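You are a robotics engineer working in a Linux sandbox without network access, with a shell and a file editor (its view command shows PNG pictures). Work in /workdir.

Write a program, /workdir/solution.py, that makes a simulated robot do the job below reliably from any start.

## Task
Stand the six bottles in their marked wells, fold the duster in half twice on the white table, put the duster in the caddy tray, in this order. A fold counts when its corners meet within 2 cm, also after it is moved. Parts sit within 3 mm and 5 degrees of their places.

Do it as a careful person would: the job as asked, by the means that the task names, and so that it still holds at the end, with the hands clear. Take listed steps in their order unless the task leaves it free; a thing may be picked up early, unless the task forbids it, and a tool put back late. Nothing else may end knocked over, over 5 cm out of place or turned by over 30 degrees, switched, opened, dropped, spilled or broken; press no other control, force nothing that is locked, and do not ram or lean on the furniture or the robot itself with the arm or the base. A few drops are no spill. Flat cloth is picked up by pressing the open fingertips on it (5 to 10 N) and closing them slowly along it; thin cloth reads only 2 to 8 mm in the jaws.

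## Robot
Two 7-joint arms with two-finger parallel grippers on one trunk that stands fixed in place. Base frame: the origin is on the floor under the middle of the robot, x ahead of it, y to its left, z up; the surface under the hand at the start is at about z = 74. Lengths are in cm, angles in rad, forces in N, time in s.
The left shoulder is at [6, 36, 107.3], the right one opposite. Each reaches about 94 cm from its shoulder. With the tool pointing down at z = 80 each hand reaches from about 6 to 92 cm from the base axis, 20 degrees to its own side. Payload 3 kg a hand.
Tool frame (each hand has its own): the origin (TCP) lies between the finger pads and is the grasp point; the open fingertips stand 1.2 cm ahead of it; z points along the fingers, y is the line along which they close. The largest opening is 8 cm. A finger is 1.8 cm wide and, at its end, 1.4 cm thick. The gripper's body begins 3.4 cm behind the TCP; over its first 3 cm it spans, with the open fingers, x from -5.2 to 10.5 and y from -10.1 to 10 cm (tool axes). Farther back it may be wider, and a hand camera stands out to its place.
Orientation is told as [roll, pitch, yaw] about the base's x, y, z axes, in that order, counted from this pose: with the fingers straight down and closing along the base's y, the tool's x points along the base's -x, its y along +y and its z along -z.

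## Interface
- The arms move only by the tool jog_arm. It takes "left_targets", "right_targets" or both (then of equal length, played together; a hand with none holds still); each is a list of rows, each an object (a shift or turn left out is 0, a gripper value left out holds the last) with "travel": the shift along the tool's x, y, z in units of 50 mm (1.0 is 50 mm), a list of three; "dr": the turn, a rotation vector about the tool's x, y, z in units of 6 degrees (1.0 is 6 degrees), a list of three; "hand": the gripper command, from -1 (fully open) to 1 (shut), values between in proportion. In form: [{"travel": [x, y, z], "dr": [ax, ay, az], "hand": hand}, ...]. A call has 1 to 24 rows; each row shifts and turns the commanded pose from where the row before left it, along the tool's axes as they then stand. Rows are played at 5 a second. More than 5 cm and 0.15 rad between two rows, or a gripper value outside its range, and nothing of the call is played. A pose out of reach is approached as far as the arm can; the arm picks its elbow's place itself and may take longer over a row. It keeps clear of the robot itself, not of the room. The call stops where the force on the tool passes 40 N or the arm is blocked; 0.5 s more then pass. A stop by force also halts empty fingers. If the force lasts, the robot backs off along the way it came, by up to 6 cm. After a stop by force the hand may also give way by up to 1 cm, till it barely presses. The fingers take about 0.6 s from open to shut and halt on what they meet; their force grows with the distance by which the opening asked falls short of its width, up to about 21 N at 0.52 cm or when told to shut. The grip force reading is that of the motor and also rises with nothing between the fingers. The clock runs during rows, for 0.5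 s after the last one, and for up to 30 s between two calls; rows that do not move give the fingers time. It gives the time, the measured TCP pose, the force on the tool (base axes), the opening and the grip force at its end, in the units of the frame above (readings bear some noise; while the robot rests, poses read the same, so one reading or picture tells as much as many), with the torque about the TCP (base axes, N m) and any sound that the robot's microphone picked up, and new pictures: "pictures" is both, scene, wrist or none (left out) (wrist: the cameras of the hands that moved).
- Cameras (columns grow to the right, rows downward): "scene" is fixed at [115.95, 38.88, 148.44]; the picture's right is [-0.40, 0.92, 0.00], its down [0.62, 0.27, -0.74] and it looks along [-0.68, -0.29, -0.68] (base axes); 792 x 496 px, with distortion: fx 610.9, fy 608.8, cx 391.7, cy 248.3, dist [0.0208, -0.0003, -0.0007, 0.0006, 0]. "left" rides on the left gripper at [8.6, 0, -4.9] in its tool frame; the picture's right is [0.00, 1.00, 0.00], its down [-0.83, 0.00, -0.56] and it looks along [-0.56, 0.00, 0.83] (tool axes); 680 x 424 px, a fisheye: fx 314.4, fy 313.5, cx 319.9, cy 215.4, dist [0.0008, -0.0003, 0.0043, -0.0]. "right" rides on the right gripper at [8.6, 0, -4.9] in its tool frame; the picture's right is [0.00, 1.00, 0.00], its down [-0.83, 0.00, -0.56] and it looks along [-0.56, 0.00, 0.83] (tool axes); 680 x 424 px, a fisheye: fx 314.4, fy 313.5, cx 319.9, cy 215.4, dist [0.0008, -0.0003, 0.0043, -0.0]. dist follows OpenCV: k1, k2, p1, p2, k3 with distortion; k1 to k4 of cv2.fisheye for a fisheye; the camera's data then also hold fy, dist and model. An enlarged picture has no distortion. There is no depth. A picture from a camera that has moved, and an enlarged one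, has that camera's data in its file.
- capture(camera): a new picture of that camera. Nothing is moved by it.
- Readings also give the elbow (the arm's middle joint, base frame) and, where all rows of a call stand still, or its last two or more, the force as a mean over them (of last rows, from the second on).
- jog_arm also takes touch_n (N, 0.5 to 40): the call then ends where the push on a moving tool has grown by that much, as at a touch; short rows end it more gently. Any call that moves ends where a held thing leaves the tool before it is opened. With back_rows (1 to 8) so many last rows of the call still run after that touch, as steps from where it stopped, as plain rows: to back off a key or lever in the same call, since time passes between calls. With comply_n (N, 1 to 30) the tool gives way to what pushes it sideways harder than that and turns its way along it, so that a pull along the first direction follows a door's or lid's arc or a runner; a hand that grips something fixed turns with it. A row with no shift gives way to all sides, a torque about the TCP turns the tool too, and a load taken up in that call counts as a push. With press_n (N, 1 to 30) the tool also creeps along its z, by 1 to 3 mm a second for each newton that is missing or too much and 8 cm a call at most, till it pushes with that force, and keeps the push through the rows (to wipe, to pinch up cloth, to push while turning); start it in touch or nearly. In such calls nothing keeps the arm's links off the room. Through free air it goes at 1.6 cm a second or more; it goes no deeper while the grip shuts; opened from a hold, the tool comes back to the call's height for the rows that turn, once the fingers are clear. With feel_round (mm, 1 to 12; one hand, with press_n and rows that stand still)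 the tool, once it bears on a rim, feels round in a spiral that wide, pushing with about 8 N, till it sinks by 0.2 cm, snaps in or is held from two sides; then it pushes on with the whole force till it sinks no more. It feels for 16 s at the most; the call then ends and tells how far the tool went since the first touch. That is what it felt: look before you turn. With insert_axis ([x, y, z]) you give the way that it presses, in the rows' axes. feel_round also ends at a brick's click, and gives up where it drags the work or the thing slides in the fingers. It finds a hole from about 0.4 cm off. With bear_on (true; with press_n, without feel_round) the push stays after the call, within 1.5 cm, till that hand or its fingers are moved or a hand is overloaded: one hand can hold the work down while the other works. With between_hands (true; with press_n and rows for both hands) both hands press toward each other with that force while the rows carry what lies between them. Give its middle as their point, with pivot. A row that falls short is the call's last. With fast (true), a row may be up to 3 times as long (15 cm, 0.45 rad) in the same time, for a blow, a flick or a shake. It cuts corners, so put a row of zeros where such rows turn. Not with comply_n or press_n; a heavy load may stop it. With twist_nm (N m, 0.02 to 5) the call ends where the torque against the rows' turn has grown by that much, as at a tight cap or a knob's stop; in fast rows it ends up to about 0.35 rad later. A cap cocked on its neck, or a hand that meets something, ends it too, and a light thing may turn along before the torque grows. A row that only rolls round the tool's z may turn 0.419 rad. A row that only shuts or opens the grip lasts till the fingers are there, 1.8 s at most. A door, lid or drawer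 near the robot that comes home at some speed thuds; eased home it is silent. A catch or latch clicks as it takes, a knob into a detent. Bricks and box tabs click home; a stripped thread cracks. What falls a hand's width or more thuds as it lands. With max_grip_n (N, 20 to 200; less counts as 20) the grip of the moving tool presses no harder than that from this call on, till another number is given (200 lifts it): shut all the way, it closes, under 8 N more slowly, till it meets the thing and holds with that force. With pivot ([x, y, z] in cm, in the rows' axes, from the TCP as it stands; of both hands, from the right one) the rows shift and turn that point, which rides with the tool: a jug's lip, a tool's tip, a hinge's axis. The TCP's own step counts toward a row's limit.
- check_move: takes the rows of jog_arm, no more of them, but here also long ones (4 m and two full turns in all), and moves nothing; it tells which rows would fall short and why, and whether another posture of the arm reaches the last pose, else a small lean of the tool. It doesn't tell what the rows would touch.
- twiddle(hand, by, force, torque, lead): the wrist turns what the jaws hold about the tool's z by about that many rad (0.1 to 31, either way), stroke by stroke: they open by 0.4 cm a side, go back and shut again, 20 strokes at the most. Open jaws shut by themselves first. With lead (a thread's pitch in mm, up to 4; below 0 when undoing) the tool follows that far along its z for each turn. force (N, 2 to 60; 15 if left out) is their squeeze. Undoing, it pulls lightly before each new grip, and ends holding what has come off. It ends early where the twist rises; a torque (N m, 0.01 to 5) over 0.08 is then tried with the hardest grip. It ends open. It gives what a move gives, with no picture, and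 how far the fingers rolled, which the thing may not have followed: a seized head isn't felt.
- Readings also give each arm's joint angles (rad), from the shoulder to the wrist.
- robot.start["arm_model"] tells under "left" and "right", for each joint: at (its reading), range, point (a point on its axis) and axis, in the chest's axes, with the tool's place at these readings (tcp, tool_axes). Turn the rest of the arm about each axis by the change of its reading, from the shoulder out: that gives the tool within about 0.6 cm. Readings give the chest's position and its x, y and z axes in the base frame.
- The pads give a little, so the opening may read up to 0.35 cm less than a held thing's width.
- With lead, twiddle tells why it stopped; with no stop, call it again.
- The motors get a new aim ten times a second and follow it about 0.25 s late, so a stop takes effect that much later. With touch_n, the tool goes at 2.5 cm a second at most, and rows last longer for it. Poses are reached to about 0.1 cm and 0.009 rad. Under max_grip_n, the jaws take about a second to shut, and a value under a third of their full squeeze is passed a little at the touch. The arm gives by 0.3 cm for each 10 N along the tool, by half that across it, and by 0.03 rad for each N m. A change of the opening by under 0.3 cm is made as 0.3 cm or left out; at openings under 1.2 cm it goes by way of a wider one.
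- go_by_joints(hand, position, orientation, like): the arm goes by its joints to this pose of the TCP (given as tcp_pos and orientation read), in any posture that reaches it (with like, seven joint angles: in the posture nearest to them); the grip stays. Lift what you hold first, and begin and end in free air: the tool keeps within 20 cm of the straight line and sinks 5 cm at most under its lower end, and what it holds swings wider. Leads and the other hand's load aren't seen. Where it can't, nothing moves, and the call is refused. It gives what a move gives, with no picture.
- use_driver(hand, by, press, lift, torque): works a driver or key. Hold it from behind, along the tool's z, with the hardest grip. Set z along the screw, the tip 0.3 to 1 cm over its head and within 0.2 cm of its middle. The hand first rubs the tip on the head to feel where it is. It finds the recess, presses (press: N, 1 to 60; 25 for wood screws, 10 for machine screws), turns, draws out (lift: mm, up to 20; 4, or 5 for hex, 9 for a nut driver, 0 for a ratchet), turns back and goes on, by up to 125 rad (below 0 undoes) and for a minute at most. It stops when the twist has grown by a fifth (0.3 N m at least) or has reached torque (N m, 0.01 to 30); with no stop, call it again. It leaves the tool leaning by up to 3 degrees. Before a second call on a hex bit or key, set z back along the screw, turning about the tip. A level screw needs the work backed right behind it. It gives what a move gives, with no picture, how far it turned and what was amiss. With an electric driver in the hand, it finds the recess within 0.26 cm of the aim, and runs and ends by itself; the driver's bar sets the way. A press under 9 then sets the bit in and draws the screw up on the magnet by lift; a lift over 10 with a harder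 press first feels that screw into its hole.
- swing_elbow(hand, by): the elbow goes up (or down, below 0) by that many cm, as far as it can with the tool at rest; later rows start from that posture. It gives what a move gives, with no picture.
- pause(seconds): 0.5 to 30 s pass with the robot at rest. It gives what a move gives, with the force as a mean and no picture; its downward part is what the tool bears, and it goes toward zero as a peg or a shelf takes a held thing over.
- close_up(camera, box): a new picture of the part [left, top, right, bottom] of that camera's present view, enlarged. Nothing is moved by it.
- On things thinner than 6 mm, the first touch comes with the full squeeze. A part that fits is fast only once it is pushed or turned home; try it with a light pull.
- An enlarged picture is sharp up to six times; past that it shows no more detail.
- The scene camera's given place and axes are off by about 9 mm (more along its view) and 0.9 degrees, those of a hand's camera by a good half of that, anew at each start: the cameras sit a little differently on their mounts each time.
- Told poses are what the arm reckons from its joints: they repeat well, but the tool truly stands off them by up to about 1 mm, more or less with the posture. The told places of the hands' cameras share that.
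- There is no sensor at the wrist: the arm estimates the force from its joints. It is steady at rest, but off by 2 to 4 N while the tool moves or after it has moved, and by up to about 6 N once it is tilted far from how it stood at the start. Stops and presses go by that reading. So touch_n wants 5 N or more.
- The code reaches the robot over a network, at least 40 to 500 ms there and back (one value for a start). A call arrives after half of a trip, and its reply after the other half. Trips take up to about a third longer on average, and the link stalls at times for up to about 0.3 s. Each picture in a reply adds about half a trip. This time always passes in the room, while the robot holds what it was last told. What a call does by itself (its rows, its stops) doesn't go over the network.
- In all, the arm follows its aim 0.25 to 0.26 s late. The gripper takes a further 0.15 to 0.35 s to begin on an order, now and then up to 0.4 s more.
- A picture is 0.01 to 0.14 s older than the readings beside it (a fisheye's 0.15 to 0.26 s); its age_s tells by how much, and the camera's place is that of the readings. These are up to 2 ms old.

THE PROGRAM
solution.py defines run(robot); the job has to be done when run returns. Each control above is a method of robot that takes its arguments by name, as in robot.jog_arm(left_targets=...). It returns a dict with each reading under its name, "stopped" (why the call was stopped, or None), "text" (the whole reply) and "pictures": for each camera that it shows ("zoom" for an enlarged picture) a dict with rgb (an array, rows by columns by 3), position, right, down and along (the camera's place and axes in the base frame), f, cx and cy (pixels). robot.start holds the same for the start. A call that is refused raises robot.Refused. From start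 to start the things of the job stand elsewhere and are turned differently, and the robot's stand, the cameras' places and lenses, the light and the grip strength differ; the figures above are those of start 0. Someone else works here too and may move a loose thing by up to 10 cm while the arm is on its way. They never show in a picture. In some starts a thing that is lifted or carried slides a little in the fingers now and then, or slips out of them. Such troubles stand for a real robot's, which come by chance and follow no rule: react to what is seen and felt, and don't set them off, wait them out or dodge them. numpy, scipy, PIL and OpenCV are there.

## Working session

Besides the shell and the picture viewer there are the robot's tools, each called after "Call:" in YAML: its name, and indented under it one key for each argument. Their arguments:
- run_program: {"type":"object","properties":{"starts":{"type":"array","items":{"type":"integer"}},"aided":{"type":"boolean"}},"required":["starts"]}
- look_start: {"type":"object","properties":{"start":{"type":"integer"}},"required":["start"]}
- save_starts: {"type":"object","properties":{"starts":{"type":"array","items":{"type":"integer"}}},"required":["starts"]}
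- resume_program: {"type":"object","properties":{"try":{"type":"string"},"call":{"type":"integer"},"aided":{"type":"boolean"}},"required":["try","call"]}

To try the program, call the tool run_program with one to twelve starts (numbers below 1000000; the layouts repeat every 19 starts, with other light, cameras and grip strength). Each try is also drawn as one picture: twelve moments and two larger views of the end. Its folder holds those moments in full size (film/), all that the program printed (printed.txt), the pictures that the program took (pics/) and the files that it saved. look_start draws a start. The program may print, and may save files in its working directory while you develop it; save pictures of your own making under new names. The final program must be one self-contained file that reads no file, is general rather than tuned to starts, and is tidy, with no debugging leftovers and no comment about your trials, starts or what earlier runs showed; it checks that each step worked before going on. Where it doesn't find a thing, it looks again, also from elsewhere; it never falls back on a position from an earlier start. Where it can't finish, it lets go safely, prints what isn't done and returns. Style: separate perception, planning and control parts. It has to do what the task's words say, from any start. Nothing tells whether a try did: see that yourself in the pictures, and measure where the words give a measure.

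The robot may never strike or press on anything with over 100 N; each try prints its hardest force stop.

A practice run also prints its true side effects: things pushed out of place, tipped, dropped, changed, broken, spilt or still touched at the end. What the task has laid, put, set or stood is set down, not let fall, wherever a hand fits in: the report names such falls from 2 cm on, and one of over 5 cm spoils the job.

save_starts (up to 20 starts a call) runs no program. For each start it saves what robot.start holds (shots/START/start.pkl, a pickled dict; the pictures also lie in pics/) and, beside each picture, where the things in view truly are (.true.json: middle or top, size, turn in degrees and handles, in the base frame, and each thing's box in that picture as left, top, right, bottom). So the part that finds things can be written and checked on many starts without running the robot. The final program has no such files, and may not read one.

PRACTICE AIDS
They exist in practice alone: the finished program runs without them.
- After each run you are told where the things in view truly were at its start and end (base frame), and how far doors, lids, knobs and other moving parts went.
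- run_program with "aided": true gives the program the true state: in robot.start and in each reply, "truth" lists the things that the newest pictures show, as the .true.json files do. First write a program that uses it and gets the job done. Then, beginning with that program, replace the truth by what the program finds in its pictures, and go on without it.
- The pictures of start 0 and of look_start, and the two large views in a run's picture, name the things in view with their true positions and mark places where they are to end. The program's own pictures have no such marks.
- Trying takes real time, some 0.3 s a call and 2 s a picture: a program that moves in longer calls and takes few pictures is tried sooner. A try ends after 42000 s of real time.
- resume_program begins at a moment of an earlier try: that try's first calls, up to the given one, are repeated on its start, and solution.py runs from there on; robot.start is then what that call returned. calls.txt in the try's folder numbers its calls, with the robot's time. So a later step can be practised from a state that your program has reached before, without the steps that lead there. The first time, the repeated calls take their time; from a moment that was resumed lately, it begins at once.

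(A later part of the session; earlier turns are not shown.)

Call:
run_program:
  starts: [21,22,24,26,27,28,30,31,35,37]
  aided: true

```text
start 21: the program ran to its end; ended at 276 s after 148 calls; force stops 0; side effects: none; picture: runs/032_start21/film.png
truly, at the start (base frame, cm): wood oil bottle middle [55.1, 11.8, 78.3], turned 169.0 degrees; door cleaner bottle middle [71.2, 9.2, 78.3], turned 178.0 degrees; navy paint bottle middle [61.3, 14.3, 77.8], turned -178.0 degrees; grey paint bottle middle [68.6, 15.0, 77.8], turned 154.0 degrees; cherry stain bottle middle [79.2, 8.7, 78.0], turned -19.0 degrees; wood glue bottle middle [40.9, 11.7, 78.3], turned -173.0 degrees; duster middle [72.1, -10.5, 74.1], its own corners [[87.3, 3.6, 74.1], [58.0, 4.8, 74.2], [56.6, -24.9, 74.1], [86.4, -26.0, 74.2]], 100% lying open; white table top [84.0, -16.0, 74.0], turned -180.0 degrees; caddy tray top [39.5, -9.2, 74.6], turned -180.0 degrees; leaflet middle [60.9, -38.9, 87.3], turned 178.0 degrees; care caddy middle [39.5, -6.7, 75.5], turned -180.0 degrees
truly, at the end (base frame, cm): wood oil bottle middle [49.7, 3.8, 78.9], turned 169.0 degrees; door cleaner bottle middle [45.0, 3.9, 78.9], turned 178.0 degrees; navy paint bottle middle [40.8, 3.8, 78.4], turned -163.0 degrees; grey paint bottle middle [36.7, 3.8, 78.4], turned 154.0 degrees; cherry stain bottle middle [32.7, 3.7, 78.6], turned -19.0 degrees; wood glue bottle middle [28.8, 3.7, 78.9], turned -173.0 degrees; duster middle [38.5, -9.0, 75.0], its own corners [[46.3, -2.1, 74.8], [46.3, -2.1, 75.1], [44.4, -2.1, 74.7], [45.2, -2.3, 74.8]], 27% lying open; white table top [84.0, -16.0, 74.0], turned -180.0 degrees; caddy tray top [39.5, -9.2, 74.6], turned 180.0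 degrees; care caddy middle [39.5, -6.7, 75.5], turned 180.0 degrees; leaflet middle [60.9, -38.9, 87.3], turned 178.0 degrees
truly, parts that move: brown mailer right inner wall turns from 90 (shut) to 0 (open) degrees: 0 at the start, 0 to 0 on the way, 0 at the end; brown mailer right wall top turns from 90 (shut) to 0 (open) degrees: 0 at the start, 0 to 0 on the way, 0 at the end; brown mailer right front ear turns from 90 (shut) to 0 (open) degrees: -0 at the start, -0 to -0 on the way, -0 at the end; brown mailer right outer wall turns from 90 (shut) to 0 (open) degrees: -0 at the start, -0 to -0 on the way, -0 at the end; brown mailer right back ear turns from 90 (shut) to 0 (open) degrees: 0 at the start, 0 to 0 on the way, 0 at the end; brown mailer right lid wing turns from 90 (shut) to 0 (open) degrees: 0 at the start, 0 to 0 on the way, 0 at the end

start 22: the program ran to its end; ended at 329 s after 204 calls; force stops 0; side effects: none; picture: runs/032_start22/film.png
truly, at the start (base frame, cm): wood oil bottle middle [54.0, 25.2, 78.3], turned -176.0 degrees; door cleaner bottle middle [70.3, 25.5, 78.3], turned -132.0 degrees; navy paint bottle middle [38.7, 28.0, 77.8], turned -74.0 degrees; grey paint bottle middle [88.1, 19.4, 77.8], turned 60.0 degrees; cherry stain bottle middle [62.3, 28.3, 78.0], turned 10.0 degrees; wood glue bottle middle [45.5, 25.8, 78.3], turned -170.0 degrees; duster middle [71.7, 4.5, 74.1], its own corners [[84.8, 20.6, 74.1], [55.6, 17.6, 74.2], [58.4, -11.9, 74.1], [88.0, -8.8, 74.2]], 100% lying open; white table top [84.0, -1.0, 74.0], turned -180.0 degrees; caddy tray top [39.5, 5.8, 74.6], turned -180.0 degrees; care caddy middle [39.5, 8.3, 75.5], turned -180.0 degrees; leaflet middle [61.6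, -25.3, 87.3], turned -179.0 degrees
truly, at the end (base frame, cm): wood oil bottle middle [49.6, 18.9, 78.9], turned -176.0 degrees; door cleaner bottle middle [45.0, 18.9, 78.9], turned -132.0 degrees; navy paint bottle middle [40.9, 18.8, 78.4], turned -74.0 degrees; grey paint bottle middle [36.6, 18.9, 78.4], turned 59.0 degrees; cherry stain bottle middle [32.6, 18.9, 78.6], turned 10.0 degrees; wood glue bottle middle [28.8, 18.8, 78.9], turned -171.0 degrees; duster middle [64.3, 20.7, 74.2], its own corners [[71.5, 35.1, 73.6], [70.6, 35.1, 72.6], [71.3, 5.9, 74.1], [71.5, 5.8, 74.3]], 52% lying open; white table top [84.0, -1.0, 74.0], turned -180.0 degrees; caddy tray top [39.5, 5.9, 74.6], turned -180.0 degrees; care caddy middle [39.5, 8.3, 75.5], turned -180.0 degrees; leaflet middle [61.6, -25.3, 87.3], turned -179.0 degrees; brown mailer right inner wall middle [96.8, 16.2, 74.1], turned to 0.0 degrees (shut 90.0, open 0.0)
truly, parts that move: brown mailer right inner wall turns from 90 (shut) to 0 (open) degrees: 0 at the start, 0 to 0 on the way, 0 at the end; brown mailer right wall top turns from 90 (shut) to 0 (open) degrees: 0 at the start, 0 to 0 on the way, 0 at the end; brown mailer right front ear turns from 90 (shut) to 0 (open) degrees: -0 at the start, -0 to -0 on the way, -0 at the end; brown mailer right outer wall turns from 90 (shut) to 0 (open) degrees: -0 at the start, -0 to -0 on the way, -0 at the end; brown mailer right back ear turns from 90 (shut) to 0 (open) degrees: 0 at the start, 0 to 0 on the way, 0 at the end; brown mailer right lid wing turns from 90 (shut) to 0 (open) degrees: 0 at the start, 0 to 0 on the way, 0 at the end
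^^^^^^^^^^^^^^^^^^^^^^^^^^^^^^^^^^^^^^^^^^^^^^
  File "solution.py", line 637, in move
    self.follow({hand: path}, **options)
    ~~~~~~~~~~~^^^^^^^^^^^^^^^^^^^^^^^^^
  File "solution.py", line 634, in follow
    raise Setback("a pose was out of reach")
<run_path>.Setback: a pose was out of reach

start 24: the program ran to its end; ended at 542 s after 311 calls; force stops 0; side effects: care stain on the floor; care glue on the floor; picture: runs/032_start24/film.png
truly, at the start (base frame, cm): wood oil bottle middle [63.3, 29.2, 78.3], turned 92.0 degrees; door cleaner bottle middle [70.6, 32.9, 78.3], turned 158.0 degrees; navy paint bottle middle [42.2, 33.4, 77.8], turned 171.0 degrees; grey paint bottle middle [88.7, 34.3, 77.8], turned -22.0 degrees; cherry stain bottle middle [33.6, 34.9, 78.0], turned -100.0 degrees; wood glue bottle middle [48.9, 30.4, 78.3], turned 173.0 degrees; duster middle [74.5, 8.6, 74.1], its own corners [[89.1, 23.3, 74.1], [59.8, 23.3, 74.2], [59.6, -6.4, 74.1], [89.4, -6.3, 74.2]], 100% lying open; white table top [84.0, 4.0, 74.0], turned -180.0 degrees; caddy tray top [39.5, 10.8, 74.6], turned -180.0 degrees; leaflet middle [51.2, -18.7, 87.3], turned 179.0 degrees; care caddy middle [39.5, 13.3, 75.5], turned -180.0 degrees
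truly, at the end (base frame, cm): wood oil bottle middle [49.7, 23.9, 78.9], turned 92.0 degrees; door cleaner bottle middle [45.2, 23.9, 78.9], turned 158.0 degrees; navy paint bottle middle [40.9, 23.7, 78.4], turned 170.0 degrees; grey paint bottle middle [36.7, 23.8, 78.4], turned -22.0 degrees; cherry stain bottle middle [-29.9, 67.2, 1.3], turned -43.0 degrees; wood glue bottle middle [9.8, 55.2, 1.1], turned 109.0 degrees; duster middle [64.2, 25.8, 74.1], its own corners [[71.1, 40.4, 73.1], [70.5, 40.1, 72.3], [71.4, 11.1, 74.1], [71.7, 11.0, 74.3]], 51% lying open; white table top [84.0, 4.0, 74.0], turned -180.0 degrees; caddy tray top [39.5, 10.9, 74.6], turned 180.0 degrees; care caddy middle [39.5, 13.3, 75.5], turned 180.0 degrees; leaflet middle [51.2, -18.7, 87.3], turned 179.0 degrees; brown mailer right inner wall middle [96.8, 21.2, 74.1], turned to 0.0 degrees (shut 90.0, open 0.0)
truly, parts that move: brown mailer right inner wall turns from 90 (shut) to 0 (open) degrees: 0 at the start, 0 to 0 on the way, 0 at the end; brown mailer right wall top turns from 90 (shut) to 0 (open) degrees: 0 at the start, 0 to 0 on the way, 0 at the end; brown mailer right front ear turns from 90 (shut) to 0 (open) degrees: -0 at the start, -0 to -0 on the way, -0 at the end; brown mailer right outer wall turns from 90 (shut) to 0 (open) degrees: -0 at the start, -0 to -0 on the way, -0 at the end; brown mailer right back ear turns from 90 (shut) to 0 (open) degrees: 0 at the start, 0 to 0 on the way, 0 at the end; brown mailer front wall turns from 90 (shut) to 0 (open) degrees: 0 at the start, 0 to 0 on the way, 0 at the end; brown mailer right lid wing turns from 90 (shut) to 0 (open) degrees: 0 at the start, 0 to 0 on the way, 0 at the end
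^^^^^^^^^^^^^^^^^^^^^^^^^^^^^^^^^^^^^^^^^^^^^^
  File "solution.py", line 637, in move
    self.follow({hand: path}, **options)
    ~~~~~~~~~~~^^^^^^^^^^^^^^^^^^^^^^^^^
  File "solution.py", line 634, in follow
    raise Setback("a pose was out of reach")
<run_path>.Setback: a pose was out of reach

start 26: the program ran to its end; ended at 272 s after 149 calls; force stops 0; side effects: none; picture: runs/032_start26/film.png
truly, at the start (base frame, cm): wood oil bottle middle [57.2, 13.3, 78.3], turned -175.0 degrees; door cleaner bottle middle [69.8, 17.0, 78.3], turned -132.0 degrees; navy paint bottle middle [42.8, 16.6, 77.8], turned -74.0 degrees; grey paint bottle middle [58.4, 18.6, 77.8], turned 62.0 degrees; cherry stain bottle middle [63.4, 16.7, 78.0], turned -177.0 degrees; wood glue bottle middle [48.2, 19.1, 78.3], turned -170.0 degrees; duster middle [73.3, -5.1, 74.1], its own corners [[83.8, 12.8, 74.1], [55.4, 5.4, 74.2], [62.7, -23.3, 74.1], [91.5, -15.8, 74.2]], 100% lying open; white table top [84.0, -11.0, 74.0], turned -180.0 degrees; caddy tray top [39.5, -4.1, 74.6], turned -180.0 degrees; leaflet middle [49.3, -31.9, 87.3], turned 172.0 degrees; care caddy middle [39.5, -1.7, 75.5], turned -180.0 degrees
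truly, at the end (base frame, cm): wood oil bottle middle [49.8, 8.8, 78.9], turned 155.0 degrees; door cleaner bottle middle [45.0, 8.7, 78.9], turned -131.0 degrees; navy paint bottle middle [40.8, 8.7, 78.4], turned -74.0 degrees; grey paint bottle middle [36.7, 8.9, 78.4], turned 92.0 degrees; cherry stain bottle middle [32.6, 8.8, 78.6], turned -176.0 degrees; wood glue bottle middle [28.8, 8.8, 78.9], turned -170.0 degrees; duster middle [38.3, -3.8, 75.3], its own corners [[45.9, 3.2, 74.9], [45.7, 3.5, 75.2], [44.6, 2.8, 74.7], [45.4, 2.4, 74.8]], 26% lying open; white table top [84.0, -11.0, 74.0], turned -180.0 degrees; caddy tray top [39.5, -4.1, 74.6], turned -180.0 degrees; care caddy middle [39.5, -1.7, 75.5], turned -180.0 degrees; leaflet middle [49.3, -31.9, 87.3], turned 172.0 degrees
truly, parts that move: brown mailer right inner wall turns from 90 (shut) to 0 (open) degrees: 0 at the start, 0 to 0 on the way, 0 at the end; brown mailer right wall top turns from 90 (shut) to 0 (open) degrees: 0 at the start, 0 to 0 on the way, 0 at the end; brown mailer right front ear turns from 90 (shut) to 0 (open) degrees: -0 at the start, -0 to -0 on the way, -0 at the end; brown mailer right outer wall turns from 90 (shut) to 0 (open) degrees: -0 at the start, -0 to -0 on the way, -0 at the end; brown mailer right lid wing turns from 90 (shut) to 0 (open) degrees: 0 at the start, 0 to 0 on the way, 0 at the end; brown mailer right back ear turns from 90 (shut) to 0 (open) degrees: 0 at the start, 0 to 0 on the way, 0 at the end

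start 27: the program ran to its end; ended at 303 s after 148 calls; force stops 0; side effects: none; picture: runs/032_start27/film.png
truly, at the start (base frame, cm): wood oil bottle middle [66.0, 21.0, 78.3], turned 144.0 degrees; door cleaner bottle middle [83.8, 19.0, 78.3], turned 2.0 degrees; navy paint bottle middle [35.8, 20.8, 77.8], turned 168.0 degrees; grey paint bottle middle [81.1, 24.3, 77.8], turned 74.0 degrees; cherry stain bottle middle [44.6, 20.6, 78.0], turned -162.0 degrees; wood glue bottle middle [49.7, 19.8, 78.3], turned 180.0 degrees; duster middle [73.2, 0.3, 74.1], its own corners [[88.2, 14.6, 74.1], [58.9, 15.4, 74.2], [57.9, -14.3, 74.1], [87.7, -15.0, 74.2]], 100% lying open; white table top [84.0, -6.0, 74.0], turned -180.0 degrees; caddy tray top [39.5, 0.8, 74.6], turned -180.0 degrees; leaflet middle [58.6, -28.0, 87.3], turned -176.0 degrees; care caddy middle [39.5, 3.3, 75.5], turned -180.0 degrees
truly, at the end (base frame, cm): wood oil bottle middle [49.7, 13.9, 78.9], turned 145.0 degrees; door cleaner bottle middle [45.1, 13.8, 78.9], turned 2.0 degrees; navy paint bottle middle [40.8, 13.8, 78.4], turned 169.0 degrees; grey paint bottle middle [36.7, 13.8, 78.4], turned 88.0 degrees; cherry stain bottle middle [32.7, 13.9, 78.6], turned -162.0 degrees; wood glue bottle middle [28.9, 13.8, 78.9], turned 180.0 degrees; duster middle [39.1, 1.0, 75.1], its own corners [[47.3, 7.3, 74.9], [46.9, 7.7, 75.2], [45.5, 7.7, 74.7], [46.4, 7.3, 74.8]], 26% lying open; white table top [84.0, -6.0, 74.0], turned -180.0 degrees; caddy tray top [39.5, 0.8, 74.6], turned -180.0 degrees; care caddy middle [39.5, 3.3, 75.5], turned -180.0 degrees; leaflet middle [58.6, -28.0, 87.3], turned -176.0 degrees
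truly, parts that move: brown mailer right inner wall turns from 90 (shut) to 0 (open) degrees: 0 at the start, 0 to 0 on the way, 0 at the end; brown mailer right wall top turns from 90 (shut) to 0 (open) degrees: 0 at the start, 0 to 0 on the way, 0 at the end; brown mailer right front ear turns from 90 (shut) to 0 (open) degrees: -0 at the start, -0 to -0 on the way, -0 at the end; brown mailer right outer wall turns from 90 (shut) to 0 (open) degrees: -0 at the start, -0 to -0 on the way, -0 at the end; brown mailer right back ear turns from 90 (shut) to 0 (open) degrees: 0 at the start, 0 to 0 on the way, 0 at the end; brown mailer front wall turns from 90 (shut) to 0 (open) degrees: 0 at the start, 0 to 0 on the way, 0 at the end; brown mailer right lid wing turns from 90 (shut) to 0 (open) degrees: 0 at the start, 0 to 0 on the way, 0 at the end

start 28: the program ran to its end; ended at 355 s after 186 calls; force stops 0; side effects: none; picture: runs/032_start28/film.png
truly, at the start (base frame, cm): wood oil bottle middle [68.9, 19.7, 78.3], turned 131.0 degrees; door cleaner bottle middle [57.7, 18.7, 78.3], turned 81.0 degrees; navy paint bottle middle [34.9, 24.3, 77.8], turned 104.0 degrees; grey paint bottle middle [83.5, 20.8, 77.8], turned 9.0 degrees; cherry stain bottle middle [75.0, 22.4, 78.0], turned 157.0 degrees; wood glue bottle middle [52.5, 24.0, 78.3], turned -169.0 degrees; duster middle [69.3, -2.3, 74.1], its own corners [[83.7, 12.6, 74.1], [54.4, 12.1, 74.2], [54.7, -17.7, 74.1], [84.5, -17.0, 74.2]], 100% lying open; white table top [84.0, -6.0, 74.0], turned -180.0 degrees; caddy tray top [39.5, 0.9, 74.6], turned -180.0 degrees; leaflet middle [53.1, -27.9, 87.3], turned -176.0 degrees; care caddy middle [39.5, 3.3,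 75.5], turned -180.0 degrees; paint sample block middle [95.7, -4.5, 74.9], turned -87.0 degrees
truly, at the end (base frame, cm): wood oil bottle middle [49.6, 13.8, 78.9], turned 131.0 degrees; door cleaner bottle middle [45.0, 13.9, 78.9], turned 80.0 degrees; navy paint bottle middle [40.7, 13.7, 78.4], turned 103.0 degrees; grey paint bottle middle [36.6, 13.7, 78.4], turned 11.0 degrees; cherry stain bottle middle [32.6, 13.8, 78.6], turned 157.0 degrees; wood glue bottle middle [28.7, 13.8, 78.9], turned -169.0 degrees; duster middle [39.2, 1.1, 75.1], its own corners [[46.8, 8.1, 75.0], [46.8, 7.9, 75.3], [46.0, 7.5, 74.7], [46.5, 7.5, 74.9]], 26% lying open; white table top [84.0, -6.0, 74.0], turned -180.0 degrees; caddy tray top [39.5, 0.9, 74.6], turned -180.0 degrees; care caddy middle [39.5, 3.3, 75.5], turned -180.0 degrees; leaflet middle [53.1, -27.9, 87.3], turned -176.0 degrees
truly, parts that move: brown mailer right inner wall turns from 90 (shut) to 0 (open) degrees: 0 at the start, 0 to 0 on the way, 0 at the end; brown mailer right wall top turns from 90 (shut) to 0 (open) degrees: 0 at the start, 0 to 0 on the way, 0 at the end; brown mailer right front ear turns from 90 (shut) to 0 (open) degrees: -0 at the start, -0 to -0 on the way, -0 at the end; brown mailer right outer wall turns from 90 (shut) to 0 (open) degrees: -0 at the start, -0 to -0 on the way, -0 at the end; brown mailer right back ear turns from 90 (shut) to 0 (open) degrees: 0 at the start, 0 to 0 on the way, 0 at the end; brown mailer front wall turns from 90 (shut) to 0 (open) degrees: 0 at the start, 0 to 0 on the way, 0 at the end; brown mailer right lid wing turns from 90 (shut) to 0 (open) degrees: 0 at the start, 0 to 0 on the way, 0 at the end

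start 30: the program ran to its end; ended at 240 s after 122 calls; force stops 0; side effects: none; picture: runs/032_start30/film.png
truly, at the start (base frame, cm): wood oil bottle middle [56.6, 15.1, 78.3], turned -170.0 degrees; door cleaner bottle middle [75.6, 9.4, 78.3], turned 102.0 degrees; navy paint bottle middle [40.8, 13.0, 77.8], turned 106.0 degrees; grey paint bottle middle [88.4, 8.9, 77.8], turned 64.0 degrees; cherry stain bottle middle [61.9, 11.5, 78.0], turned -32.0 degrees; wood glue bottle middle [49.0, 10.0, 78.3], turned 178.0 degrees; duster middle [73.0, -10.3, 74.1], its own corners [[89.1, 2.8, 74.1], [60.0, 5.9, 74.2], [56.6, -23.6, 74.1], [86.2, -26.7, 74.2]], 100% lying open; white table top [84.0, -16.0, 74.0], turned -180.0 degrees; caddy tray top [39.5, -9.1, 74.6], turned -180.0 degrees; leaflet middle [55.9, -39.7, 87.3], turned -179.0 degrees; care caddy middle [39.5, -6.7, 75.5], turned -180.0 degrees; paint sample block middle [95.7, -14.5, 74.9], turned -87.0 degrees
truly, at the end (base frame, cm): wood oil bottle middle [49.8, 3.8, 78.9], turned -169.0 degrees; door cleaner bottle middle [45.1, 3.8, 78.9], turned 102.0 degrees; navy paint bottle middle [40.7, 3.9, 78.4], turned 106.0 degrees; grey paint bottle middle [36.7, 3.8, 78.4], turned 64.0 degrees; cherry stain bottle middle [32.7, 3.9, 78.6], turned -33.0 degrees; wood glue bottle middle [28.8, 3.8, 78.9], turned 178.0 degrees; duster middle [73.0, -10.3, 74.1], its own corners [[89.1, 2.8, 74.1], [60.0, 5.9, 74.2], [56.6, -23.6, 74.1], [86.2, -26.7, 74.2]], 100% lying open; white table top [84.0, -16.0, 74.0], turned -180.0 degrees; caddy tray top [39.5, -9.1, 74.6], turned -180.0 degrees; leaflet middle [55.9, -39.7, 87.3], turned -179.0 degrees; care caddy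 middle [39.5, -6.7, 75.5], turned -180.0 degrees; paint sample block middle [95.7, -14.5, 74.9], turned -87.0 degrees; brown mailer right inner wall middle [96.8, 1.2, 74.1], turned to 0.0 degrees (shut 90.0, open 0.0)
truly, parts that move: brown mailer right inner wall turns from 90 (shut) to 0 (open) degrees: 0 at the start, 0 to 0 on the way, 0 at the end; brown mailer right wall top turns from 90 (shut) to 0 (open) degrees: 0 at the start, 0 to 0 on the way, 0 at the end; brown mailer right front ear turns from 90 (shut) to 0 (open) degrees: -0 at the start, -0 to -0 on the way, -0 at the end; brown mailer right outer wall turns from 90 (shut) to 0 (open) degrees: -0 at the start, -0 to -0 on the way, -0 at the end; brown mailer right back ear turns from 90 (shut) to 0 (open) degrees: 0 at the start, 0 to 0 on the way, 0 at the end; brown mailer front wall turns from 90 (shut) to 0 (open) degrees: 0 at the start, 0 to 0 on the way, 0 at the end
options)
    ~~~~~~~~~^^^^^^^^^^^^^^^^^^^^^^^^
  File "solution.py", line 637, in move
    self.follow({hand: path}, **options)
    ~~~~~~~~~~~^^^^^^^^^^^^^^^^^^^^^^^^^
  File "solution.py", line 634, in follow
    raise Setback("a pose was out of reach")
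<run_path>.Setback: a pose was out of reach

start 31: the program ran to its end; ended at 199 s after 110 calls; force stops 0; side effects: none; picture: runs/032_start31/film.png
truly, at the start (base frame, cm): wood oil bottle middle [69.5, 11.6, 78.3], turned -85.0 degrees; door cleaner bottle middle [40.8, 10.9, 78.3], turned -34.0 degrees; navy paint bottle middle [26.0, 13.3, 77.8], turned -81.0 degrees; grey paint bottle middle [78.2, 13.0, 77.8], turned 18.0 degrees; cherry stain bottle middle [55.5, 12.3, 78.0], turned 68.0 degrees; wood glue bottle middle [50.5, 14.0, 78.3], turned -167.0 degrees; duster middle [74.6, -8.9, 74.1], its own corners [[88.7, 6.3, 74.1], [59.4, 5.3, 74.2], [60.2, -24.4, 74.1], [90.0, -23.3, 74.2]], 100% lying open; white table top [84.0, -16.0, 74.0], turned -180.0 degrees; caddy tray top [39.5, -9.2, 74.6], turned -180.0 degrees; leaflet middle [46.5, -38.5, 87.3], turned -177.0 degrees; care caddy middle [39.5, -6.7, 75.5], turned -180.0 degrees
truly, at the end (base frame, cm): wood oil bottle middle [49.7, 3.8, 78.9], turned -85.0 degrees; door cleaner bottle middle [45.1, 3.8, 78.9], turned -34.0 degrees; navy paint bottle middle [40.7, 3.8, 78.4], turned -81.0 degrees; grey paint bottle middle [36.7, 3.9, 78.4], turned 18.0 degrees; cherry stain bottle middle [32.8, 3.9, 78.6], turned 53.0 degrees; wood glue bottle middle [28.8, 3.8, 78.9], turned -167.0 degrees; duster middle [74.6, -8.9, 74.1], its own corners [[88.7, 6.3, 74.1], [59.4, 5.3, 74.2], [60.2, -24.4, 74.1], [90.0, -23.3, 74.2]], 100% lying open; white table top [84.0, -16.0, 74.0], turned -180.0 degrees; caddy tray top [39.5, -9.2, 74.6], turned 180.0 degrees; leaflet middle [46.5, -38.5, 87.3], turned -177.0 degrees; care caddy middle [39.5, -6.7, 75.5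], turned 180.0 degrees; paint sample block middle [95.7, -14.5, 74.9], turned -87.0 degrees; brown mailer right inner wall middle [96.8, 1.2, 74.1], turned to 0.0 degrees (shut 90.0, open 0.0)
truly, parts that move: brown mailer right inner wall turns from 90 (shut) to 0 (open) degrees: 0 at the start, 0 to 0 on the way, 0 at the end; brown mailer right wall top turns from 90 (shut) to 0 (open) degrees: 0 at the start, 0 to 0 on the way, 0 at the end; brown mailer right front ear turns from 90 (shut) to 0 (open) degrees: -0 at the start, -0 to -0 on the way, -0 at the end; brown mailer right outer wall turns from 90 (shut) to 0 (open) degrees: -0 at the start, -0 to -0 on the way, -0 at the end; brown mailer right back ear turns from 90 (shut) to 0 (open) degrees: 0 at the start, 0 to 0 on the way, 0 at the end
options)
    ~~~~~~~~~^^^^^^^^^^^^^^^^^^^^^^^^
  File "solution.py", line 637, in move
    self.follow({hand: path}, **options)
    ~~~~~~~~~~~^^^^^^^^^^^^^^^^^^^^^^^^^
  File "solution.py", line 634, in follow
    raise Setback("a pose was out of reach")
<run_path>.Setback: a pose was out of reach

start 35: the program ran to its end; ended at 314 s after 161 calls; force stops 0; side effects: none; picture: runs/032_start35/film.png
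truly, at the start (base frame, cm): wood oil bottle middle [71.4, 15.7, 78.3], turned 26.0 degrees; door cleaner bottle middle [88.6, 4.6, 78.3], turned -74.0 degrees; navy paint bottle middle [29.8, 15.8, 77.8], turned -5.0 degrees; grey paint bottle middle [83.3, 19.5, 77.8], turned -73.0 degrees; cherry stain bottle middle [65.8, 19.7, 78.0], turned 34.0 degrees; wood glue bottle middle [43.6, 15.7, 78.3], turned -173.0 degrees; duster middle [72.0, -5.6, 74.1], its own corners [[87.6, 7.7, 74.9], [58.8, 10.4, 74.2], [55.8, -19.1, 74.1], [85.4, -21.8, 74.2]], 100% lying open; white table top [84.0, -11.0, 74.0], turned -180.0 degrees; caddy tray top [39.5, -4.1, 74.6], turned -180.0 degrees; leaflet middle [47.9, -31.9, 87.3], turned -178.0 degrees; care caddy middle [39.5, -1.7, 75.5], turned -180.0 degrees
truly, at the end (base frame, cm): wood oil bottle middle [49.7, 8.7, 78.9], turned 26.0 degrees; door cleaner bottle middle [45.1, 8.8, 78.9], turned -75.0 degrees; navy paint bottle middle [40.8, 8.8, 78.4], turned -6.0 degrees; grey paint bottle middle [36.7, 8.9, 78.4], turned -73.0 degrees; cherry stain bottle middle [32.7, 8.8, 78.6], turned 33.0 degrees; wood glue bottle middle [28.7, 8.8, 78.9], turned -173.0 degrees; duster middle [37.0, -4.0, 75.5], its own corners [[42.2, 5.6, 74.7], [41.1, 5.7, 74.9], [42.9, 1.7, 74.7], [43.7, 1.7, 74.9]], 26% lying open; white table top [84.0, -11.0, 74.0], turned -180.0 degrees; caddy tray top [39.5, -4.1, 74.6], turned -180.0 degrees; care caddy middle [39.5, -1.7, 75.5], turned -180.0 degrees; leaflet middle [47.9, -31.9, 87.3], turned -178.0 degrees
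truly, parts that move: brown mailer right inner wall turns from 90 (shut) to 0 (open) degrees: 0 at the start, 0 to 0 on the way, 0 at the end; brown mailer right wall top turns from 90 (shut) to 0 (open) degrees: 0 at the start, 0 to 0 on the way, 0 at the end; brown mailer right front ear turns from 90 (shut) to 0 (open) degrees: -0 at the start, -0 to -0 on the way, -0 at the end; brown mailer right outer wall turns from 90 (shut) to 0 (open) degrees: -0 at the start, -0 to -0 on the way, -0 at the end; brown mailer right back ear turns from 90 (shut) to 0 (open) degrees: 0 at the start, 0 to 0 on the way, 0 at the end; brown mailer right lid wing turns from 90 (shut) to 0 (open) degrees: 0 at the start, 0 to 0 on the way, 0 at the end

start 37: the program ran to its end; ended at 311 s after 166 calls; force stops 0; side effects: none; picture: runs/032_start37/film.png
truly, at the start (base frame, cm): wood oil bottle middle [35.3, 22.8, 78.3], turned -145.0 degrees; door cleaner bottle middle [89.7, 25.4, 78.3], turned -65.0 degrees; navy paint bottle middle [66.8, 18.6, 77.8], turned 5.0 degrees; grey paint bottle middle [76.2, 19.0, 77.8], turned 108.0 degrees; cherry stain bottle middle [60.0, 20.1, 78.0], turned -67.0 degrees; wood glue bottle middle [47.2, 23.8, 78.3], turned -175.0 degrees; duster middle [71.3, -0.2, 74.1], its own corners [[83.2, 16.8, 74.1], [54.4, 11.8, 74.2], [59.2, -17.5, 74.1], [88.5, -12.4, 74.2]], 100% lying open; white table top [84.0, -6.0, 74.0], turned -180.0 degrees; caddy tray top [39.5, 0.9, 74.6], turned -180.0 degrees; leaflet middle [57.0, -27.1, 87.3], turned 175.0 degrees; care caddy middle [39.5, 3.3, 75.5], turned -180.0 degrees
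truly, at the end (base frame, cm): wood oil bottle middle [49.6, 13.9, 78.9], turned -146.0 degrees; door cleaner bottle middle [45.1, 13.9, 78.9], turned -64.0 degrees; navy paint bottle middle [40.8, 13.9, 78.4], turned 5.0 degrees; grey paint bottle middle [36.7, 13.8, 78.4], turned 105.0 degrees; cherry stain bottle middle [32.8, 13.9, 78.6], turned -98.0 degrees; wood glue bottle middle [28.7, 13.9, 78.9], turned -175.0 degrees; duster middle [38.7, -0.3, 75.4], its own corners [[47.8, 4.5, 74.7], [47.6, 3.9, 75.0], [43.5, 6.1, 74.7], [46.1, 5.5, 74.7]], 26% lying open; white table top [84.0, -6.0, 74.0], turned -180.0 degrees; caddy tray top [39.5, 0.9, 74.6], turned -180.0 degrees; care caddy middle [39.5, 3.3, 75.5], turned -180.0 degrees; leaflet middle [57.0, -27.1, 87.3], turned 175.0 degrees
truly, parts that move: brown mailer right inner wall turns from 90 (shut) to 0 (open) degrees: 0 at the start, 0 to 0 on the way, 0 at the end; brown mailer right wall top turns from 90 (shut) to 0 (open) degrees: 0 at the start, 0 to 0 on the way, 0 at the end; brown mailer right front ear turns from 90 (shut) to 0 (open) degrees: -0 at the start, -0 to -0 on the way, -0 at the end; brown mailer right outer wall turns from 90 (shut) to 0 (open) degrees: -0 at the start, -0 to -0 on the way, -0 at the end; brown mailer right back ear turns from 90 (shut) to 0 (open) degrees: 0 at the start, 0 to 0 on the way, 0 at the end; brown mailer front wall turns from 90 (shut) to 0 (open) degrees: 0 at the start, 0 to 0 on the way, 0 at the end; brown mailer right lid wing turns from 90 (shut) to 0 (open) degrees: 0 at the start, 0 to 0 on the way, 0 at the end
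```

```bash
cd /workdir/runs; for s in 21 22 24 26 27 28 30 31 35 37; do echo == $s; grep -E "mount|Looking|cloth|true|lower end|clamped|pinched|line .*, in (run|fold|put|clamp|find)" 032_start$s/log.txt | cut -c1-190; done
```

```text
== 21
[24] mount [0.07 0.37 0.21] [0.08 0.22 0.42] [39.51 -6.59  0.   76.98] [39.5, -6.7, 75.5]
[185] cloth [[87.1, 3.4], [58.3, 4.7], [56.8, -24.5], [86.2, -25.7]] [28.83 29.24 29.42 29.11] area 869 
      true [[87.3, 3.6, 74.1], [58.0, 4.8, 74.2], [56.6, -24.9, 74.1], [86.4, -26.0, 74.2]] top 74.4 AB 29.3 CD 29.8 AD 29.6 BC 29.7 AC 41.9 BD 41.9
[201] pinched [(array([72.59, -0.81, 75.51]), 0.21), (array([ 71.8 , -20.36,  75.49]), 0.21)]
[223] cloth [[70.7, 19.4], [56.9, 19.6], [57.2, -9.1], [71.5, -8.7]] [13.8  28.7  14.31 28.11] area 411 
      true [[71.6, 20.1, 72.8], [71.0, 20.0, 72.5], [71.3, -9.0, 74.1], [71.5, -9.0, 74.3]] top 75.2 AB 0.7 CD 0.3 AD 29.1 BC 29.0 AC 29.1 BD 29.1
[230] clamped [63.89 19.44 74.59] 0.28 [-0.8, -1.3, 8.3]
[234] lower end [64.15  3.75 74.18] [63.78 24.1  87.91] 0.28 
      true [[71.6, 23.7, 87.9], [71.1, 24.1, 87.8], [71.2, 3.9, 74.1], [71.5, 4.0, 74.3]] top 88.7 AB 0.6 CD 0.4 AD 23.9 BC 24.4 AC 24.1 BD 24.2
[237] lower end [64.    5.92 74.18] [63.78 26.12 88.18] 0.28 
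      true [[71.6, 25.8, 88.3], [71.1, 26.2, 88.1], [71.1, 6.0, 74.1], [71.4, 6.0, 74.3]] top 88.9 AB 0.7 CD 0.4 AD 24.3 BC 24.6 AC 24.4 BD 24.5
[240] lower end [64.1   5.97 74.18] [63.78 19.17 88.49] 0.28 
      true [[71.0, 16.7, 88.5], [71.0, 18.4, 88.6], [71.1, 6.0, 74.1], [71.4, 6.0, 74.3]] top 89.4 AB 1.7 CD 0.4 AD 17.8 BC 19.1 AC 17.9 BD 18.9
[248] cloth [[70.9, 20.2], [56.6, 19.4], [57.4, 5.2], [71.9, 6.2]] [14.32 14.22 14.53 14.04] area 216 
      true [[71.8, 5.9, 74.4], [71.7, 6.4, 74.7], [71.1, 6.0, 74.1], [71.4, 6.1, 74.2]] top 75.2 AB 0.6 CD 0.3 AD 0.5 BC 0.9 AC 0.8 BD 0.7
[256] clamped [63.82 19.49 74.61] 0.47 [-0.5, -1.3, 7.3]
[276] cloth [[46.3, -2.3], [31.8, -1.3], [31.4, -16.3], [45.9, -16.4]] [14.53 15.01 14.5  14.11] area 216 
      true [[46.3, -2.1, 74.8], [46.3, -2.1, 75.1], [44.4, -2.1, 74.7], [45.2, -2.3, 74.8]] top 76.8 AB 0.3 CD 0.8 AD 1.1 BC 1.9 AC 1.9 BD 1.2
== 22
[26] mount [-0.1  -0.11 -0.34] [-0.38  0.91  0.67] [39.4   8.21 -0.   77.01] [39.5, 8.3, 75.5]
[291] cloth [[84.4, 20.3], [55.8, 17.6], [58.5, -11.6], [87.5, -8.6]] [28.73 29.32 29.15 29.07] area 863 
      true [[84.8, 20.6, 74.1], [55.6, 17.6, 74.2], [58.4, -11.9, 74.1], [88.0, -8.8, 74.2]] top 74.4 AB 29.4 CD 29.8 AD 29.6 BC 29.6 AC 41.9 BD 41.8
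[314] pinched [(array([70.63, 14.08, 75.53]), 0.43), (array([72.65, -5.23, 75.56]), 0.36)]
  File "solution.py", line 1073, in run
  File "solution.py", line 1022, in run
  File "solution.py", line 1008, in run
    self.fold_first(cloth)
  File "solution.py", line 940, in fold_first
== 24
[24] mount [-0.33 -0.23  0.03] [-0.89 -0.31 -0.61] [39.53 13.29 -0.   77.02] [39.5, 13.3, 75.5]
Looking again: the stain bottle is not in the fingers
Looking again: a pose was out of reach
Looking again: no bottle can be grasped
Looking again: no bottle can be grasped
Looking again: no bottle can be grasped
Looking again: no bottle can be grasped
Looking again: no bottle can be grasped
Looking again: no bottle can be grasped
Looking again: no bottle can be grasped
Looking again: no bottle can be grasped
Looking again: no bottle can be grasped
Looking again: no bottle can be grasped
Looking again: no bottle can be grasped
Looking again: no bottle can be grasped
Looking again: no bottle can be grasped
[510] cloth [[88.9, 22.8], [60.3, 23.2], [59.8, -6.0], [88.9, -6.2]] [28.6 29.2 29.1 29. ] area 861 
      true [[89.1, 23.3, 74.1], [59.8, 23.3, 74.2], [59.6, -6.4, 74.1], [89.4, -6.3, 74.2]] top 74.4 AB 29.3 CD 29.8 AD 29.6 BC 29.7 AC 41.9 BD 41.9
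[528] pinched [(array([74.59, 18.08, 75.51]), 0.2), (array([74.55, -1.45, 75.52]), 0.2)]
  File "solution.py", line 1073, in run
  File "solution.py", line 1022, in run
  File "solution.py", line 1008, in run
    self.fold_first(cloth)
  File "solution.py", line 940, in fold_first
== 26
[24] mount [-0.19 -0.18 -0.39] [0.1  0.15 0.33] [39.5  -1.63  0.   76.94] [39.5, -1.7, 75.5]
[186] cloth [[83.5, 12.5], [55.7, 5.4], [62.8, -22.9], [91.1, -15.6]] [28.69 29.18 29.23 29.11] area 864 
      true [[83.8, 12.8, 74.1], [55.4, 5.4, 74.2], [62.7, -23.3, 74.1], [91.5, -15.8, 74.2]] top 74.4 AB 29.3 CD 29.8 AD 29.6 BC 29.6 AC 41.8 BD 41.9
[200] pinched [(array([70.77,  4.44, 75.45]), 0.23), (array([ 75.96, -14.67,  75.54]), 0.23)]
[221] cloth [[70.6, 24.4], [56.7, 24.5], [57.1, -4.2], [71.4, -3.7]] [13.9  28.7  14.31 28.11] area 409 
      true [[71.4, 25.1, 73.0], [71.0, 25.0, 72.6], [71.0, -4.2, 74.1], [71.5, -4.0, 74.3]] top 75.3 AB 0.6 CD 0.6 AD 29.1 BC 29.2 AC 29.3 BD 29.1
[228] clamped [63.66 24.46 74.56] 0.27 [4.0, 1.1, 1.1]
[232] lower end [64.25  8.8  74.14] [63.72 29.18 87.96] 0.27 
      true [[71.4, 29.9, 88.2], [66.2, 33.2, 84.3], [71.0, 8.9, 74.1], [71.6, 9.2, 74.3]] top 88.9 AB 7.3 CD 0.7 AD 24.9 BC 26.8 AC 25.3 BD 26.6
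[234] lower end [64.25 11.05 74.14] [63.61 31.14 88.15] 0.27 
      true [[71.3, 31.8, 88.4], [66.1, 35.2, 84.6], [71.1, 11.3, 74.1], [71.6, 11.5, 74.3]] top 89.1 AB 7.3 CD 0.6 AD 24.7 BC 26.6 AC 25.0 BD 26.4
[238] lower end [64.25 11.27 74.14] [63.64 24.09 88.4 ] 0.27 
      true [[71.3, 23.0, 88.8], [66.4, 28.7, 85.6], [71.1, 11.3, 74.1], [71.6, 11.5, 74.3]] top 89.4 AB 8.2 CD 0.6 AD 18.5 BC 21.4 AC 18.8 BD 21.2
[246] cloth [[70.7, 25.1], [56.5, 24.2], [57.8, 10.0], [72.1, 11.4]] [14.23 14.26 14.37 13.77] area 214 
      true [[72.1, 11.1, 74.4], [72.2, 11.7, 74.7], [71.0, 11.2, 74.1], [71.5, 11.4, 74.2]] top 75.1 AB 0.7 CD 0.5 AD 0.7 BC 1.4 AC 1.1 BD 0.9
[253] clamped [63.66 24.5  74.36] 1.33 [4.1, -1.2, -3.0]
[272] cloth [[45.7, 3.5], [31.4, 3.4], [32.2, -11.8], [46.0, -10.2]] [14.3  15.22 13.89 13.7 ] area 216 
      true [[45.9, 3.2, 74.9], [45.7, 3.5, 75.2], [44.6, 2.8, 74.7], [45.4, 2.4, 74.8]] top 76.8 AB 0.5 CD 0.9 AD 0.9 BC 1.4 AC 1.4 BD 1.2
== 27
[27] mount [ 0.27  0.38 -1.03] [-0.87  0.23  0.23] [39.44  3.4  -0.   76.99] [39.5, 3.3, 75.5]
[200] cloth [[87.9, 14.3], [59.3, 15.3], [58.1, -13.7], [87.2, -14.7]] [28.62 29.02 29.12 29.01] area 859 
      true [[88.2, 14.6, 74.1], [58.9, 15.4, 74.2], [57.9, -14.3, 74.1], [87.7, -15.0, 74.2]] top 74.4 AB 29.3 CD 29.8 AD 29.6 BC 29.7 AC 41.9 BD 41.9
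[227] pinched [(array([73.52, 10.3 , 75.48]), 0.21), (array([72.85, -9.5 , 75.49]), 0.21)]
[250] cloth [[70.5, 29.2], [56.7, 29.8], [57.2, 0.9], [71.4, 1.5]] [13.81 28.9  14.21 27.71] area 407 
      true [[71.3, 30.1, 72.8], [70.8, 30.0, 72.5], [71.1, 0.8, 74.1], [71.7, 1.2, 74.3]] top 75.4 AB 0.6 CD 0.7 AD 28.9 BC 29.2 AC 29.3 BD 28.9
[256] clamped [63.62 29.45 74.55] 0.28 [-0.6, 0.4, 2.7]
[260] lower end [63.85 13.93 74.19] [63.71 34.12 87.98] 0.28 
      true [[71.4, 34.1, 88.3], [67.3, 38.5, 85.3], [70.7, 13.9, 74.1], [71.3, 14.3, 74.3]] top 89.0 AB 6.7 CD 0.7 AD 24.2 BC 27.2 AC 24.7 BD 26.9
[263] lower end [63.8  16.12 74.19] [63.53 35.95 88.22] 0.28 
      true [[71.3, 36.0, 88.6], [67.1, 40.4, 85.6], [70.7, 16.2, 74.1], [71.3, 16.6, 74.3]] top 89.3 AB 6.8 CD 0.7 AD 24.1 BC 27.0 AC 24.5 BD 26.7
[266] lower end [63.9  16.28 74.19] [63.62 29.07 88.51] 0.28 
      true [[71.2, 27.7, 88.9], [67.7, 33.6, 86.4], [70.7, 16.2, 74.1], [71.3, 16.6, 74.3]] top 89.7 AB 7.3 CD 0.7 AD 18.3 BC 21.5 AC 18.7 BD 21.2
[276] cloth [[70.2, 29.9], [56.3, 29.5], [57.5, 15.2], [71.6, 16.5]] [13.91 14.35 14.16 13.47] area 210 
      true [[71.7, 16.3, 74.4], [71.8, 17.0, 74.7], [70.7, 16.1, 74.1], [71.3, 16.5, 74.2]] top 75.4 AB 0.8 CD 0.7 AD 0.5 BC 1.5 AC 1.1 BD 0.9
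[284] clamped [63.25 29.66 74.43] 0.53 [-0.2, 2.6, 3.7]
[303] cloth [[46.8, 7.7], [32.1, 8.3], [31.9, -6.1], [46.5, -6.3]] [14.71 14.4  14.6  14.  ] area 215 
      true [[47.3, 7.3, 74.9], [46.9, 7.7, 75.2], [45.5, 7.7, 74.7], [46.4, 7.3, 74.8]] top 76.5 AB 0.6 CD 1.0 AD 0.9 BC 1.5 AC 1.9 BD 0.8
== 28
[27] mount [ 0.12  0.19 -0.69] [ 0.71 -0.07 -0.39] [39.49  3.29  0.01 77.01] [39.5, 3.3, 75.5]
[261] cloth [[83.0, 12.3], [54.3, 11.8], [54.9, -17.6], [84.0, -16.6]] [28.7  29.41 29.12 28.92] area 864 
      true [[83.7, 12.6, 74.1], [54.4, 12.1, 74.2], [54.7, -17.7, 74.1], [84.5, -17.0, 74.2]] top 74.9 AB 29.3 CD 29.8 AD 29.6 BC 29.8 AC 41.9 BD 41.9
[275] pinched [(array([68.86,  7.4 , 75.42]), 0.22), (array([ 69.44, -12.42,  75.54]), 0.22)]
[299] cloth [[70.3, 29.1], [56.6, 29.9], [56.9, 0.8], [71.1, 1.3]] [13.72 29.1  14.21 27.81] area 406 
      true [[71.4, 30.0, 72.9], [70.9, 30.0, 72.5], [71.0, 1.0, 74.1], [71.4, 1.0, 74.3]] top 75.3 AB 0.6 CD 0.4 AD 29.0 BC 29.0 AC 29.0 BD 29.1
[306] clamped [63.42 29.41 74.5 ] 0.29 [-0.2, -1.3, 5.6]
[310] lower end [63.95 13.73 74.21] [63.49 34.09 88.13] 0.29 
      true [[71.5, 33.6, 88.7], [71.1, 33.8, 88.4], [70.8, 14.0, 74.1], [71.3, 14.1, 74.3]] top 89.2 AB 0.5 CD 0.5 AD 24.2 BC 24.4 AC 24.5 BD 24.2
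[314] lower end [63.85 15.68 74.21] [63.5  36.14 88.24] 0.29 
      true [[71.5, 35.6, 88.8], [71.1, 35.8, 88.6], [70.7, 15.9, 74.1], [71.2, 16.0, 74.3]] top 89.3 AB 0.5 CD 0.5 AD 24.4 BC 24.6 AC 24.6 BD 24.4
[317] lower end [63.85 15.98 74.21] [63.5  29.13 88.51] 0.29 
      true [[71.4, 28.1, 89.1], [71.0, 29.5, 89.0], [70.7, 15.9, 74.1], [71.2, 16.0, 74.3]] top 89.7 AB 1.5 CD 0.5 AD 19.1 BC 20.2 AC 19.3 BD 20.0
[327] cloth [[70.7, 30.3], [56.3, 29.2], [57.5, 14.5], [71.7, 15.8]] [14.44 14.75 14.26 14.53] area 221 
      true [[71.9, 15.6, 74.4], [71.9, 16.2, 74.7], [70.8, 16.0, 74.1], [71.2, 16.1, 74.2]] top 75.3 AB 0.7 CD 0.4 AD 0.9 BC 1.3 AC 1.2 BD 0.9
[336] clamped [63.57 29.56 74.61] 0.51 [0.6, -0.5, 5.9]
[355] cloth [[46.7, 7.9], [32.4, 8.6], [32.1, -6.4], [46.2, -5.7]] [14.32 15.   14.12 13.61] area 214 
      true [[46.8, 8.1, 75.0], [46.8, 7.9, 75.3], [46.0, 7.5, 74.7], [46.5, 7.5, 74.9]] top 76.6 AB 0.4 CD 0.5 AD 0.7 BC 1.1 AC 1.0 BD 0.6
== 30
[28] mount [-0.    0.21 -0.37] [-0.66 -0.29  0.73] [39.64 -6.76 -0.   77.02] [39.5, -6.7, 75.5]
  File "solution.py", line 1073, in run
  File "solution.py", line 1022, in run
  File "solution.py", line 1007, in run
    cloth = self.find(np.array([72, place.edge - 28]), 36)
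  File "solution.py", line 894, in find
    cloth = find_duster(place.look(viewpoint(eye, 0.0, 0.45)), z)
== 31
[26] mount [-0.36 -0.32  0.37] [-0.61 -0.26 -0.28] [39.54 -6.7  -0.   77.  ] [39.5, -6.7, 75.5]
  File "solution.py", line 1073, in run
  File "solution.py", line 1022, in run
  File "solution.py", line 1007, in run
    cloth = self.find(np.array([72, place.edge - 28]), 36)
  File "solution.py", line 894, in find
    cloth = find_duster(place.look(viewpoint(eye, 0.0, 0.45)), z)
== 35
[26] mount [0.17 0.33 0.27] [-0.31  0.28  0.35] [39.47 -1.62 -0.   76.95] [39.5, -1.7, 75.5]
[222] cloth [[87.6, 7.6], [59.0, 10.4], [56.0, -18.9], [85.2, -21.6]] [28.74 29.45 29.32 29.3 ] area 868 
      true [[88.0, 7.6, 74.1], [58.8, 10.4, 74.2], [55.8, -19.1, 74.1], [85.4, -21.8, 74.2]] top 74.4 AB 29.3 CD 29.7 AD 29.5 BC 29.7 AC 41.8 BD 41.8
[237] pinched [(array([72.98,  4.04, 75.47]), 0.21), (array([ 71.26, -15.42,  75.48]), 0.2)]
[259] cloth [[70.5, 24.7], [57.1, 25.8], [57.1, -4.4], [71.5, -3.8]] [13.45 30.2  14.41 28.52] area 420 
      true [[71.3, 25.1, 73.1], [70.8, 25.1, 72.9], [71.1, -4.2, 74.1], [71.6, -4.1, 74.3]] top 75.3 AB 0.5 CD 0.5 AD 29.2 BC 29.3 AC 29.3 BD 29.2
[267] clamped [63.82 24.64 74.53] 0.27 [-1.4, 2.9, 6.2]
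[271] lower end [63.85  9.11 74.15] [63.82 29.16 87.91] 0.26 
      true [[71.3, 28.7, 88.1], [66.9, 33.6, 85.2], [70.8, 9.4, 74.1], [71.3, 9.5, 74.3]] top 88.7 AB 7.2 CD 0.5 AD 23.6 BC 26.9 AC 23.8 BD 26.8
[274] lower end [63.85 11.   74.15] [63.79 30.88 88.2 ] 0.26 
      true [[71.3, 30.5, 88.4], [66.9, 35.3, 85.6], [70.8, 11.4, 74.1], [71.3, 11.5, 74.3]] top 89.0 AB 7.1 CD 0.5 AD 23.7 BC 26.8 AC 23.9 BD 26.7
[277] lower end [67.35 13.98 74.15] [63.73 24.12 88.45] 0.26 
      true [[71.0, 22.5, 88.7], [67.2, 28.6, 86.2], [70.8, 11.4, 74.1], [71.3, 11.5, 74.3]] top 89.2 AB 7.6 CD 0.5 AD 18.1 BC 21.3 AC 18.3 BD 21.2
[286] cloth [[72.7, 24.0], [56.9, 24.6], [56.6, 11.4], [71.2, 11.6]] [15.81 13.2  14.6  12.49] area 226 
      true [[75.5, 15.5, 74.1], [75.3, 16.6, 74.2], [70.8, 11.3, 74.1], [71.3, 11.4, 74.3]] top 76.3 AB 1.1 CD 0.5 AD 5.9 BC 7.0 AC 6.3 BD 6.6
[294] clamped [64.92 24.88 74.51] 0.59 [-2.6, 7.4, 3.1]
[313] cloth [[42.0, 5.4], [29.8, 1.5], [31.6, -12.1], [46.1, -8.6]] [12.81 13.72 14.92 14.59] area 219 
      true [[42.2, 5.6, 74.7], [41.1, 5.7, 74.9], [42.9, 1.7, 74.7], [43.7, 1.7, 74.9]] top 78.2 AB 1.1 CD 0.8 AD 4.2 BC 4.4 AC 4.0 BD 4.8
== 37
[26] mount [-0.03  0.08 -0.58] [ 0.25 -0.17  1.2 ] [39.51  3.23 -0.   77.01] [39.5, 3.3, 75.5]
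[221] cloth [[83.0, 16.4], [54.7, 11.7], [59.3, -17.2], [88.1, -12.3]] [28.69 29.26 29.21 29.15] area 864 
      true [[83.2, 16.8, 74.1], [54.4, 11.8, 74.2], [59.2, -17.5, 74.1], [88.5, -12.4, 74.2]] top 74.4 AB 29.2 CD 29.7 AD 29.7 BC 29.7 AC 41.9 BD 41.8
[235] pinched [(array([69.68,  9.27, 75.47]), 0.2), (array([73.07, -9.95, 75.53]), 0.2)]
[260] cloth [[70.9, 29.4], [57.6, 30.9], [56.9, 0.8], [71.1, 0.9]] [13.38 30.11 14.2  28.5 ] area 415 
      true [[71.5, 30.1, 73.2], [70.9, 30.1, 72.8], [71.0, 0.9, 74.1], [71.4, 1.0, 74.3]] top 75.3 AB 0.7 CD 0.5 AD 29.1 BC 29.2 AC 29.2 BD 29.1
[267] clamped [64.32 29.32 74.54] 0.26 [1.7, -3.0, 3.5]
[271] lower end [64.   13.85 74.21] [64.15 34.   88.1 ] 0.26 
      true [[71.4, 33.5, 88.6], [70.7, 34.8, 88.6], [70.9, 14.2, 74.1], [71.4, 14.3, 74.3]] top 89.3 AB 1.5 CD 0.5 AD 23.9 BC 25.2 AC 24.1 BD 25.0
[273] lower end [63.95 15.83 74.21] [64.26 35.81 88.23] 0.26 
      true [[71.5, 35.3, 88.7], [70.8, 36.6, 88.7], [70.9, 16.1, 74.1], [71.4, 16.2, 74.3]] top 89.4 AB 1.5 CD 0.5 AD 23.9 BC 25.2 AC 24.1 BD 25.0
[277] lower end [63.95 15.96 74.21] [64.29 29.01 88.49] 0.26 
      true [[71.4, 27.5, 89.0], [70.8, 29.7, 89.1], [70.9, 16.1, 74.1], [71.4, 16.2, 74.3]] top 89.6 AB 2.3 CD 0.5 AD 18.5 BC 20.2 AC 18.8 BD 20.0
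[285] cloth [[70.9, 29.7], [56.6, 29.5], [56.7, 15.6], [71.0, 15.7]] [14.3 13.9 14.3 14. ] area 210 
      true [[71.0, 15.7, 74.5], [70.8, 16.3, 74.7], [70.9, 16.1, 74.1], [71.4, 16.3, 74.2]] top 75.8 AB 0.7 CD 0.5 AD 0.8 BC 0.6 AC 0.6 BD 0.8
[292] clamped [63.78 29.23 74.41] 1.29 [1.9, -1.5, -1.3]
[311] cloth [[47.5, 4.3], [34.2, 8.1], [30.1, -5.5], [44.8, -9.4]] [13.83 14.2  15.21 13.96] area 215 
      true [[47.8, 4.5, 74.7], [47.6, 3.9, 75.0], [43.5, 6.1, 74.7], [46.1, 5.5, 74.7]] top 77.2 AB 0.7 CD 2.7 AD 2.0 BC 4.7 AC 4.6 BD 2.2
```

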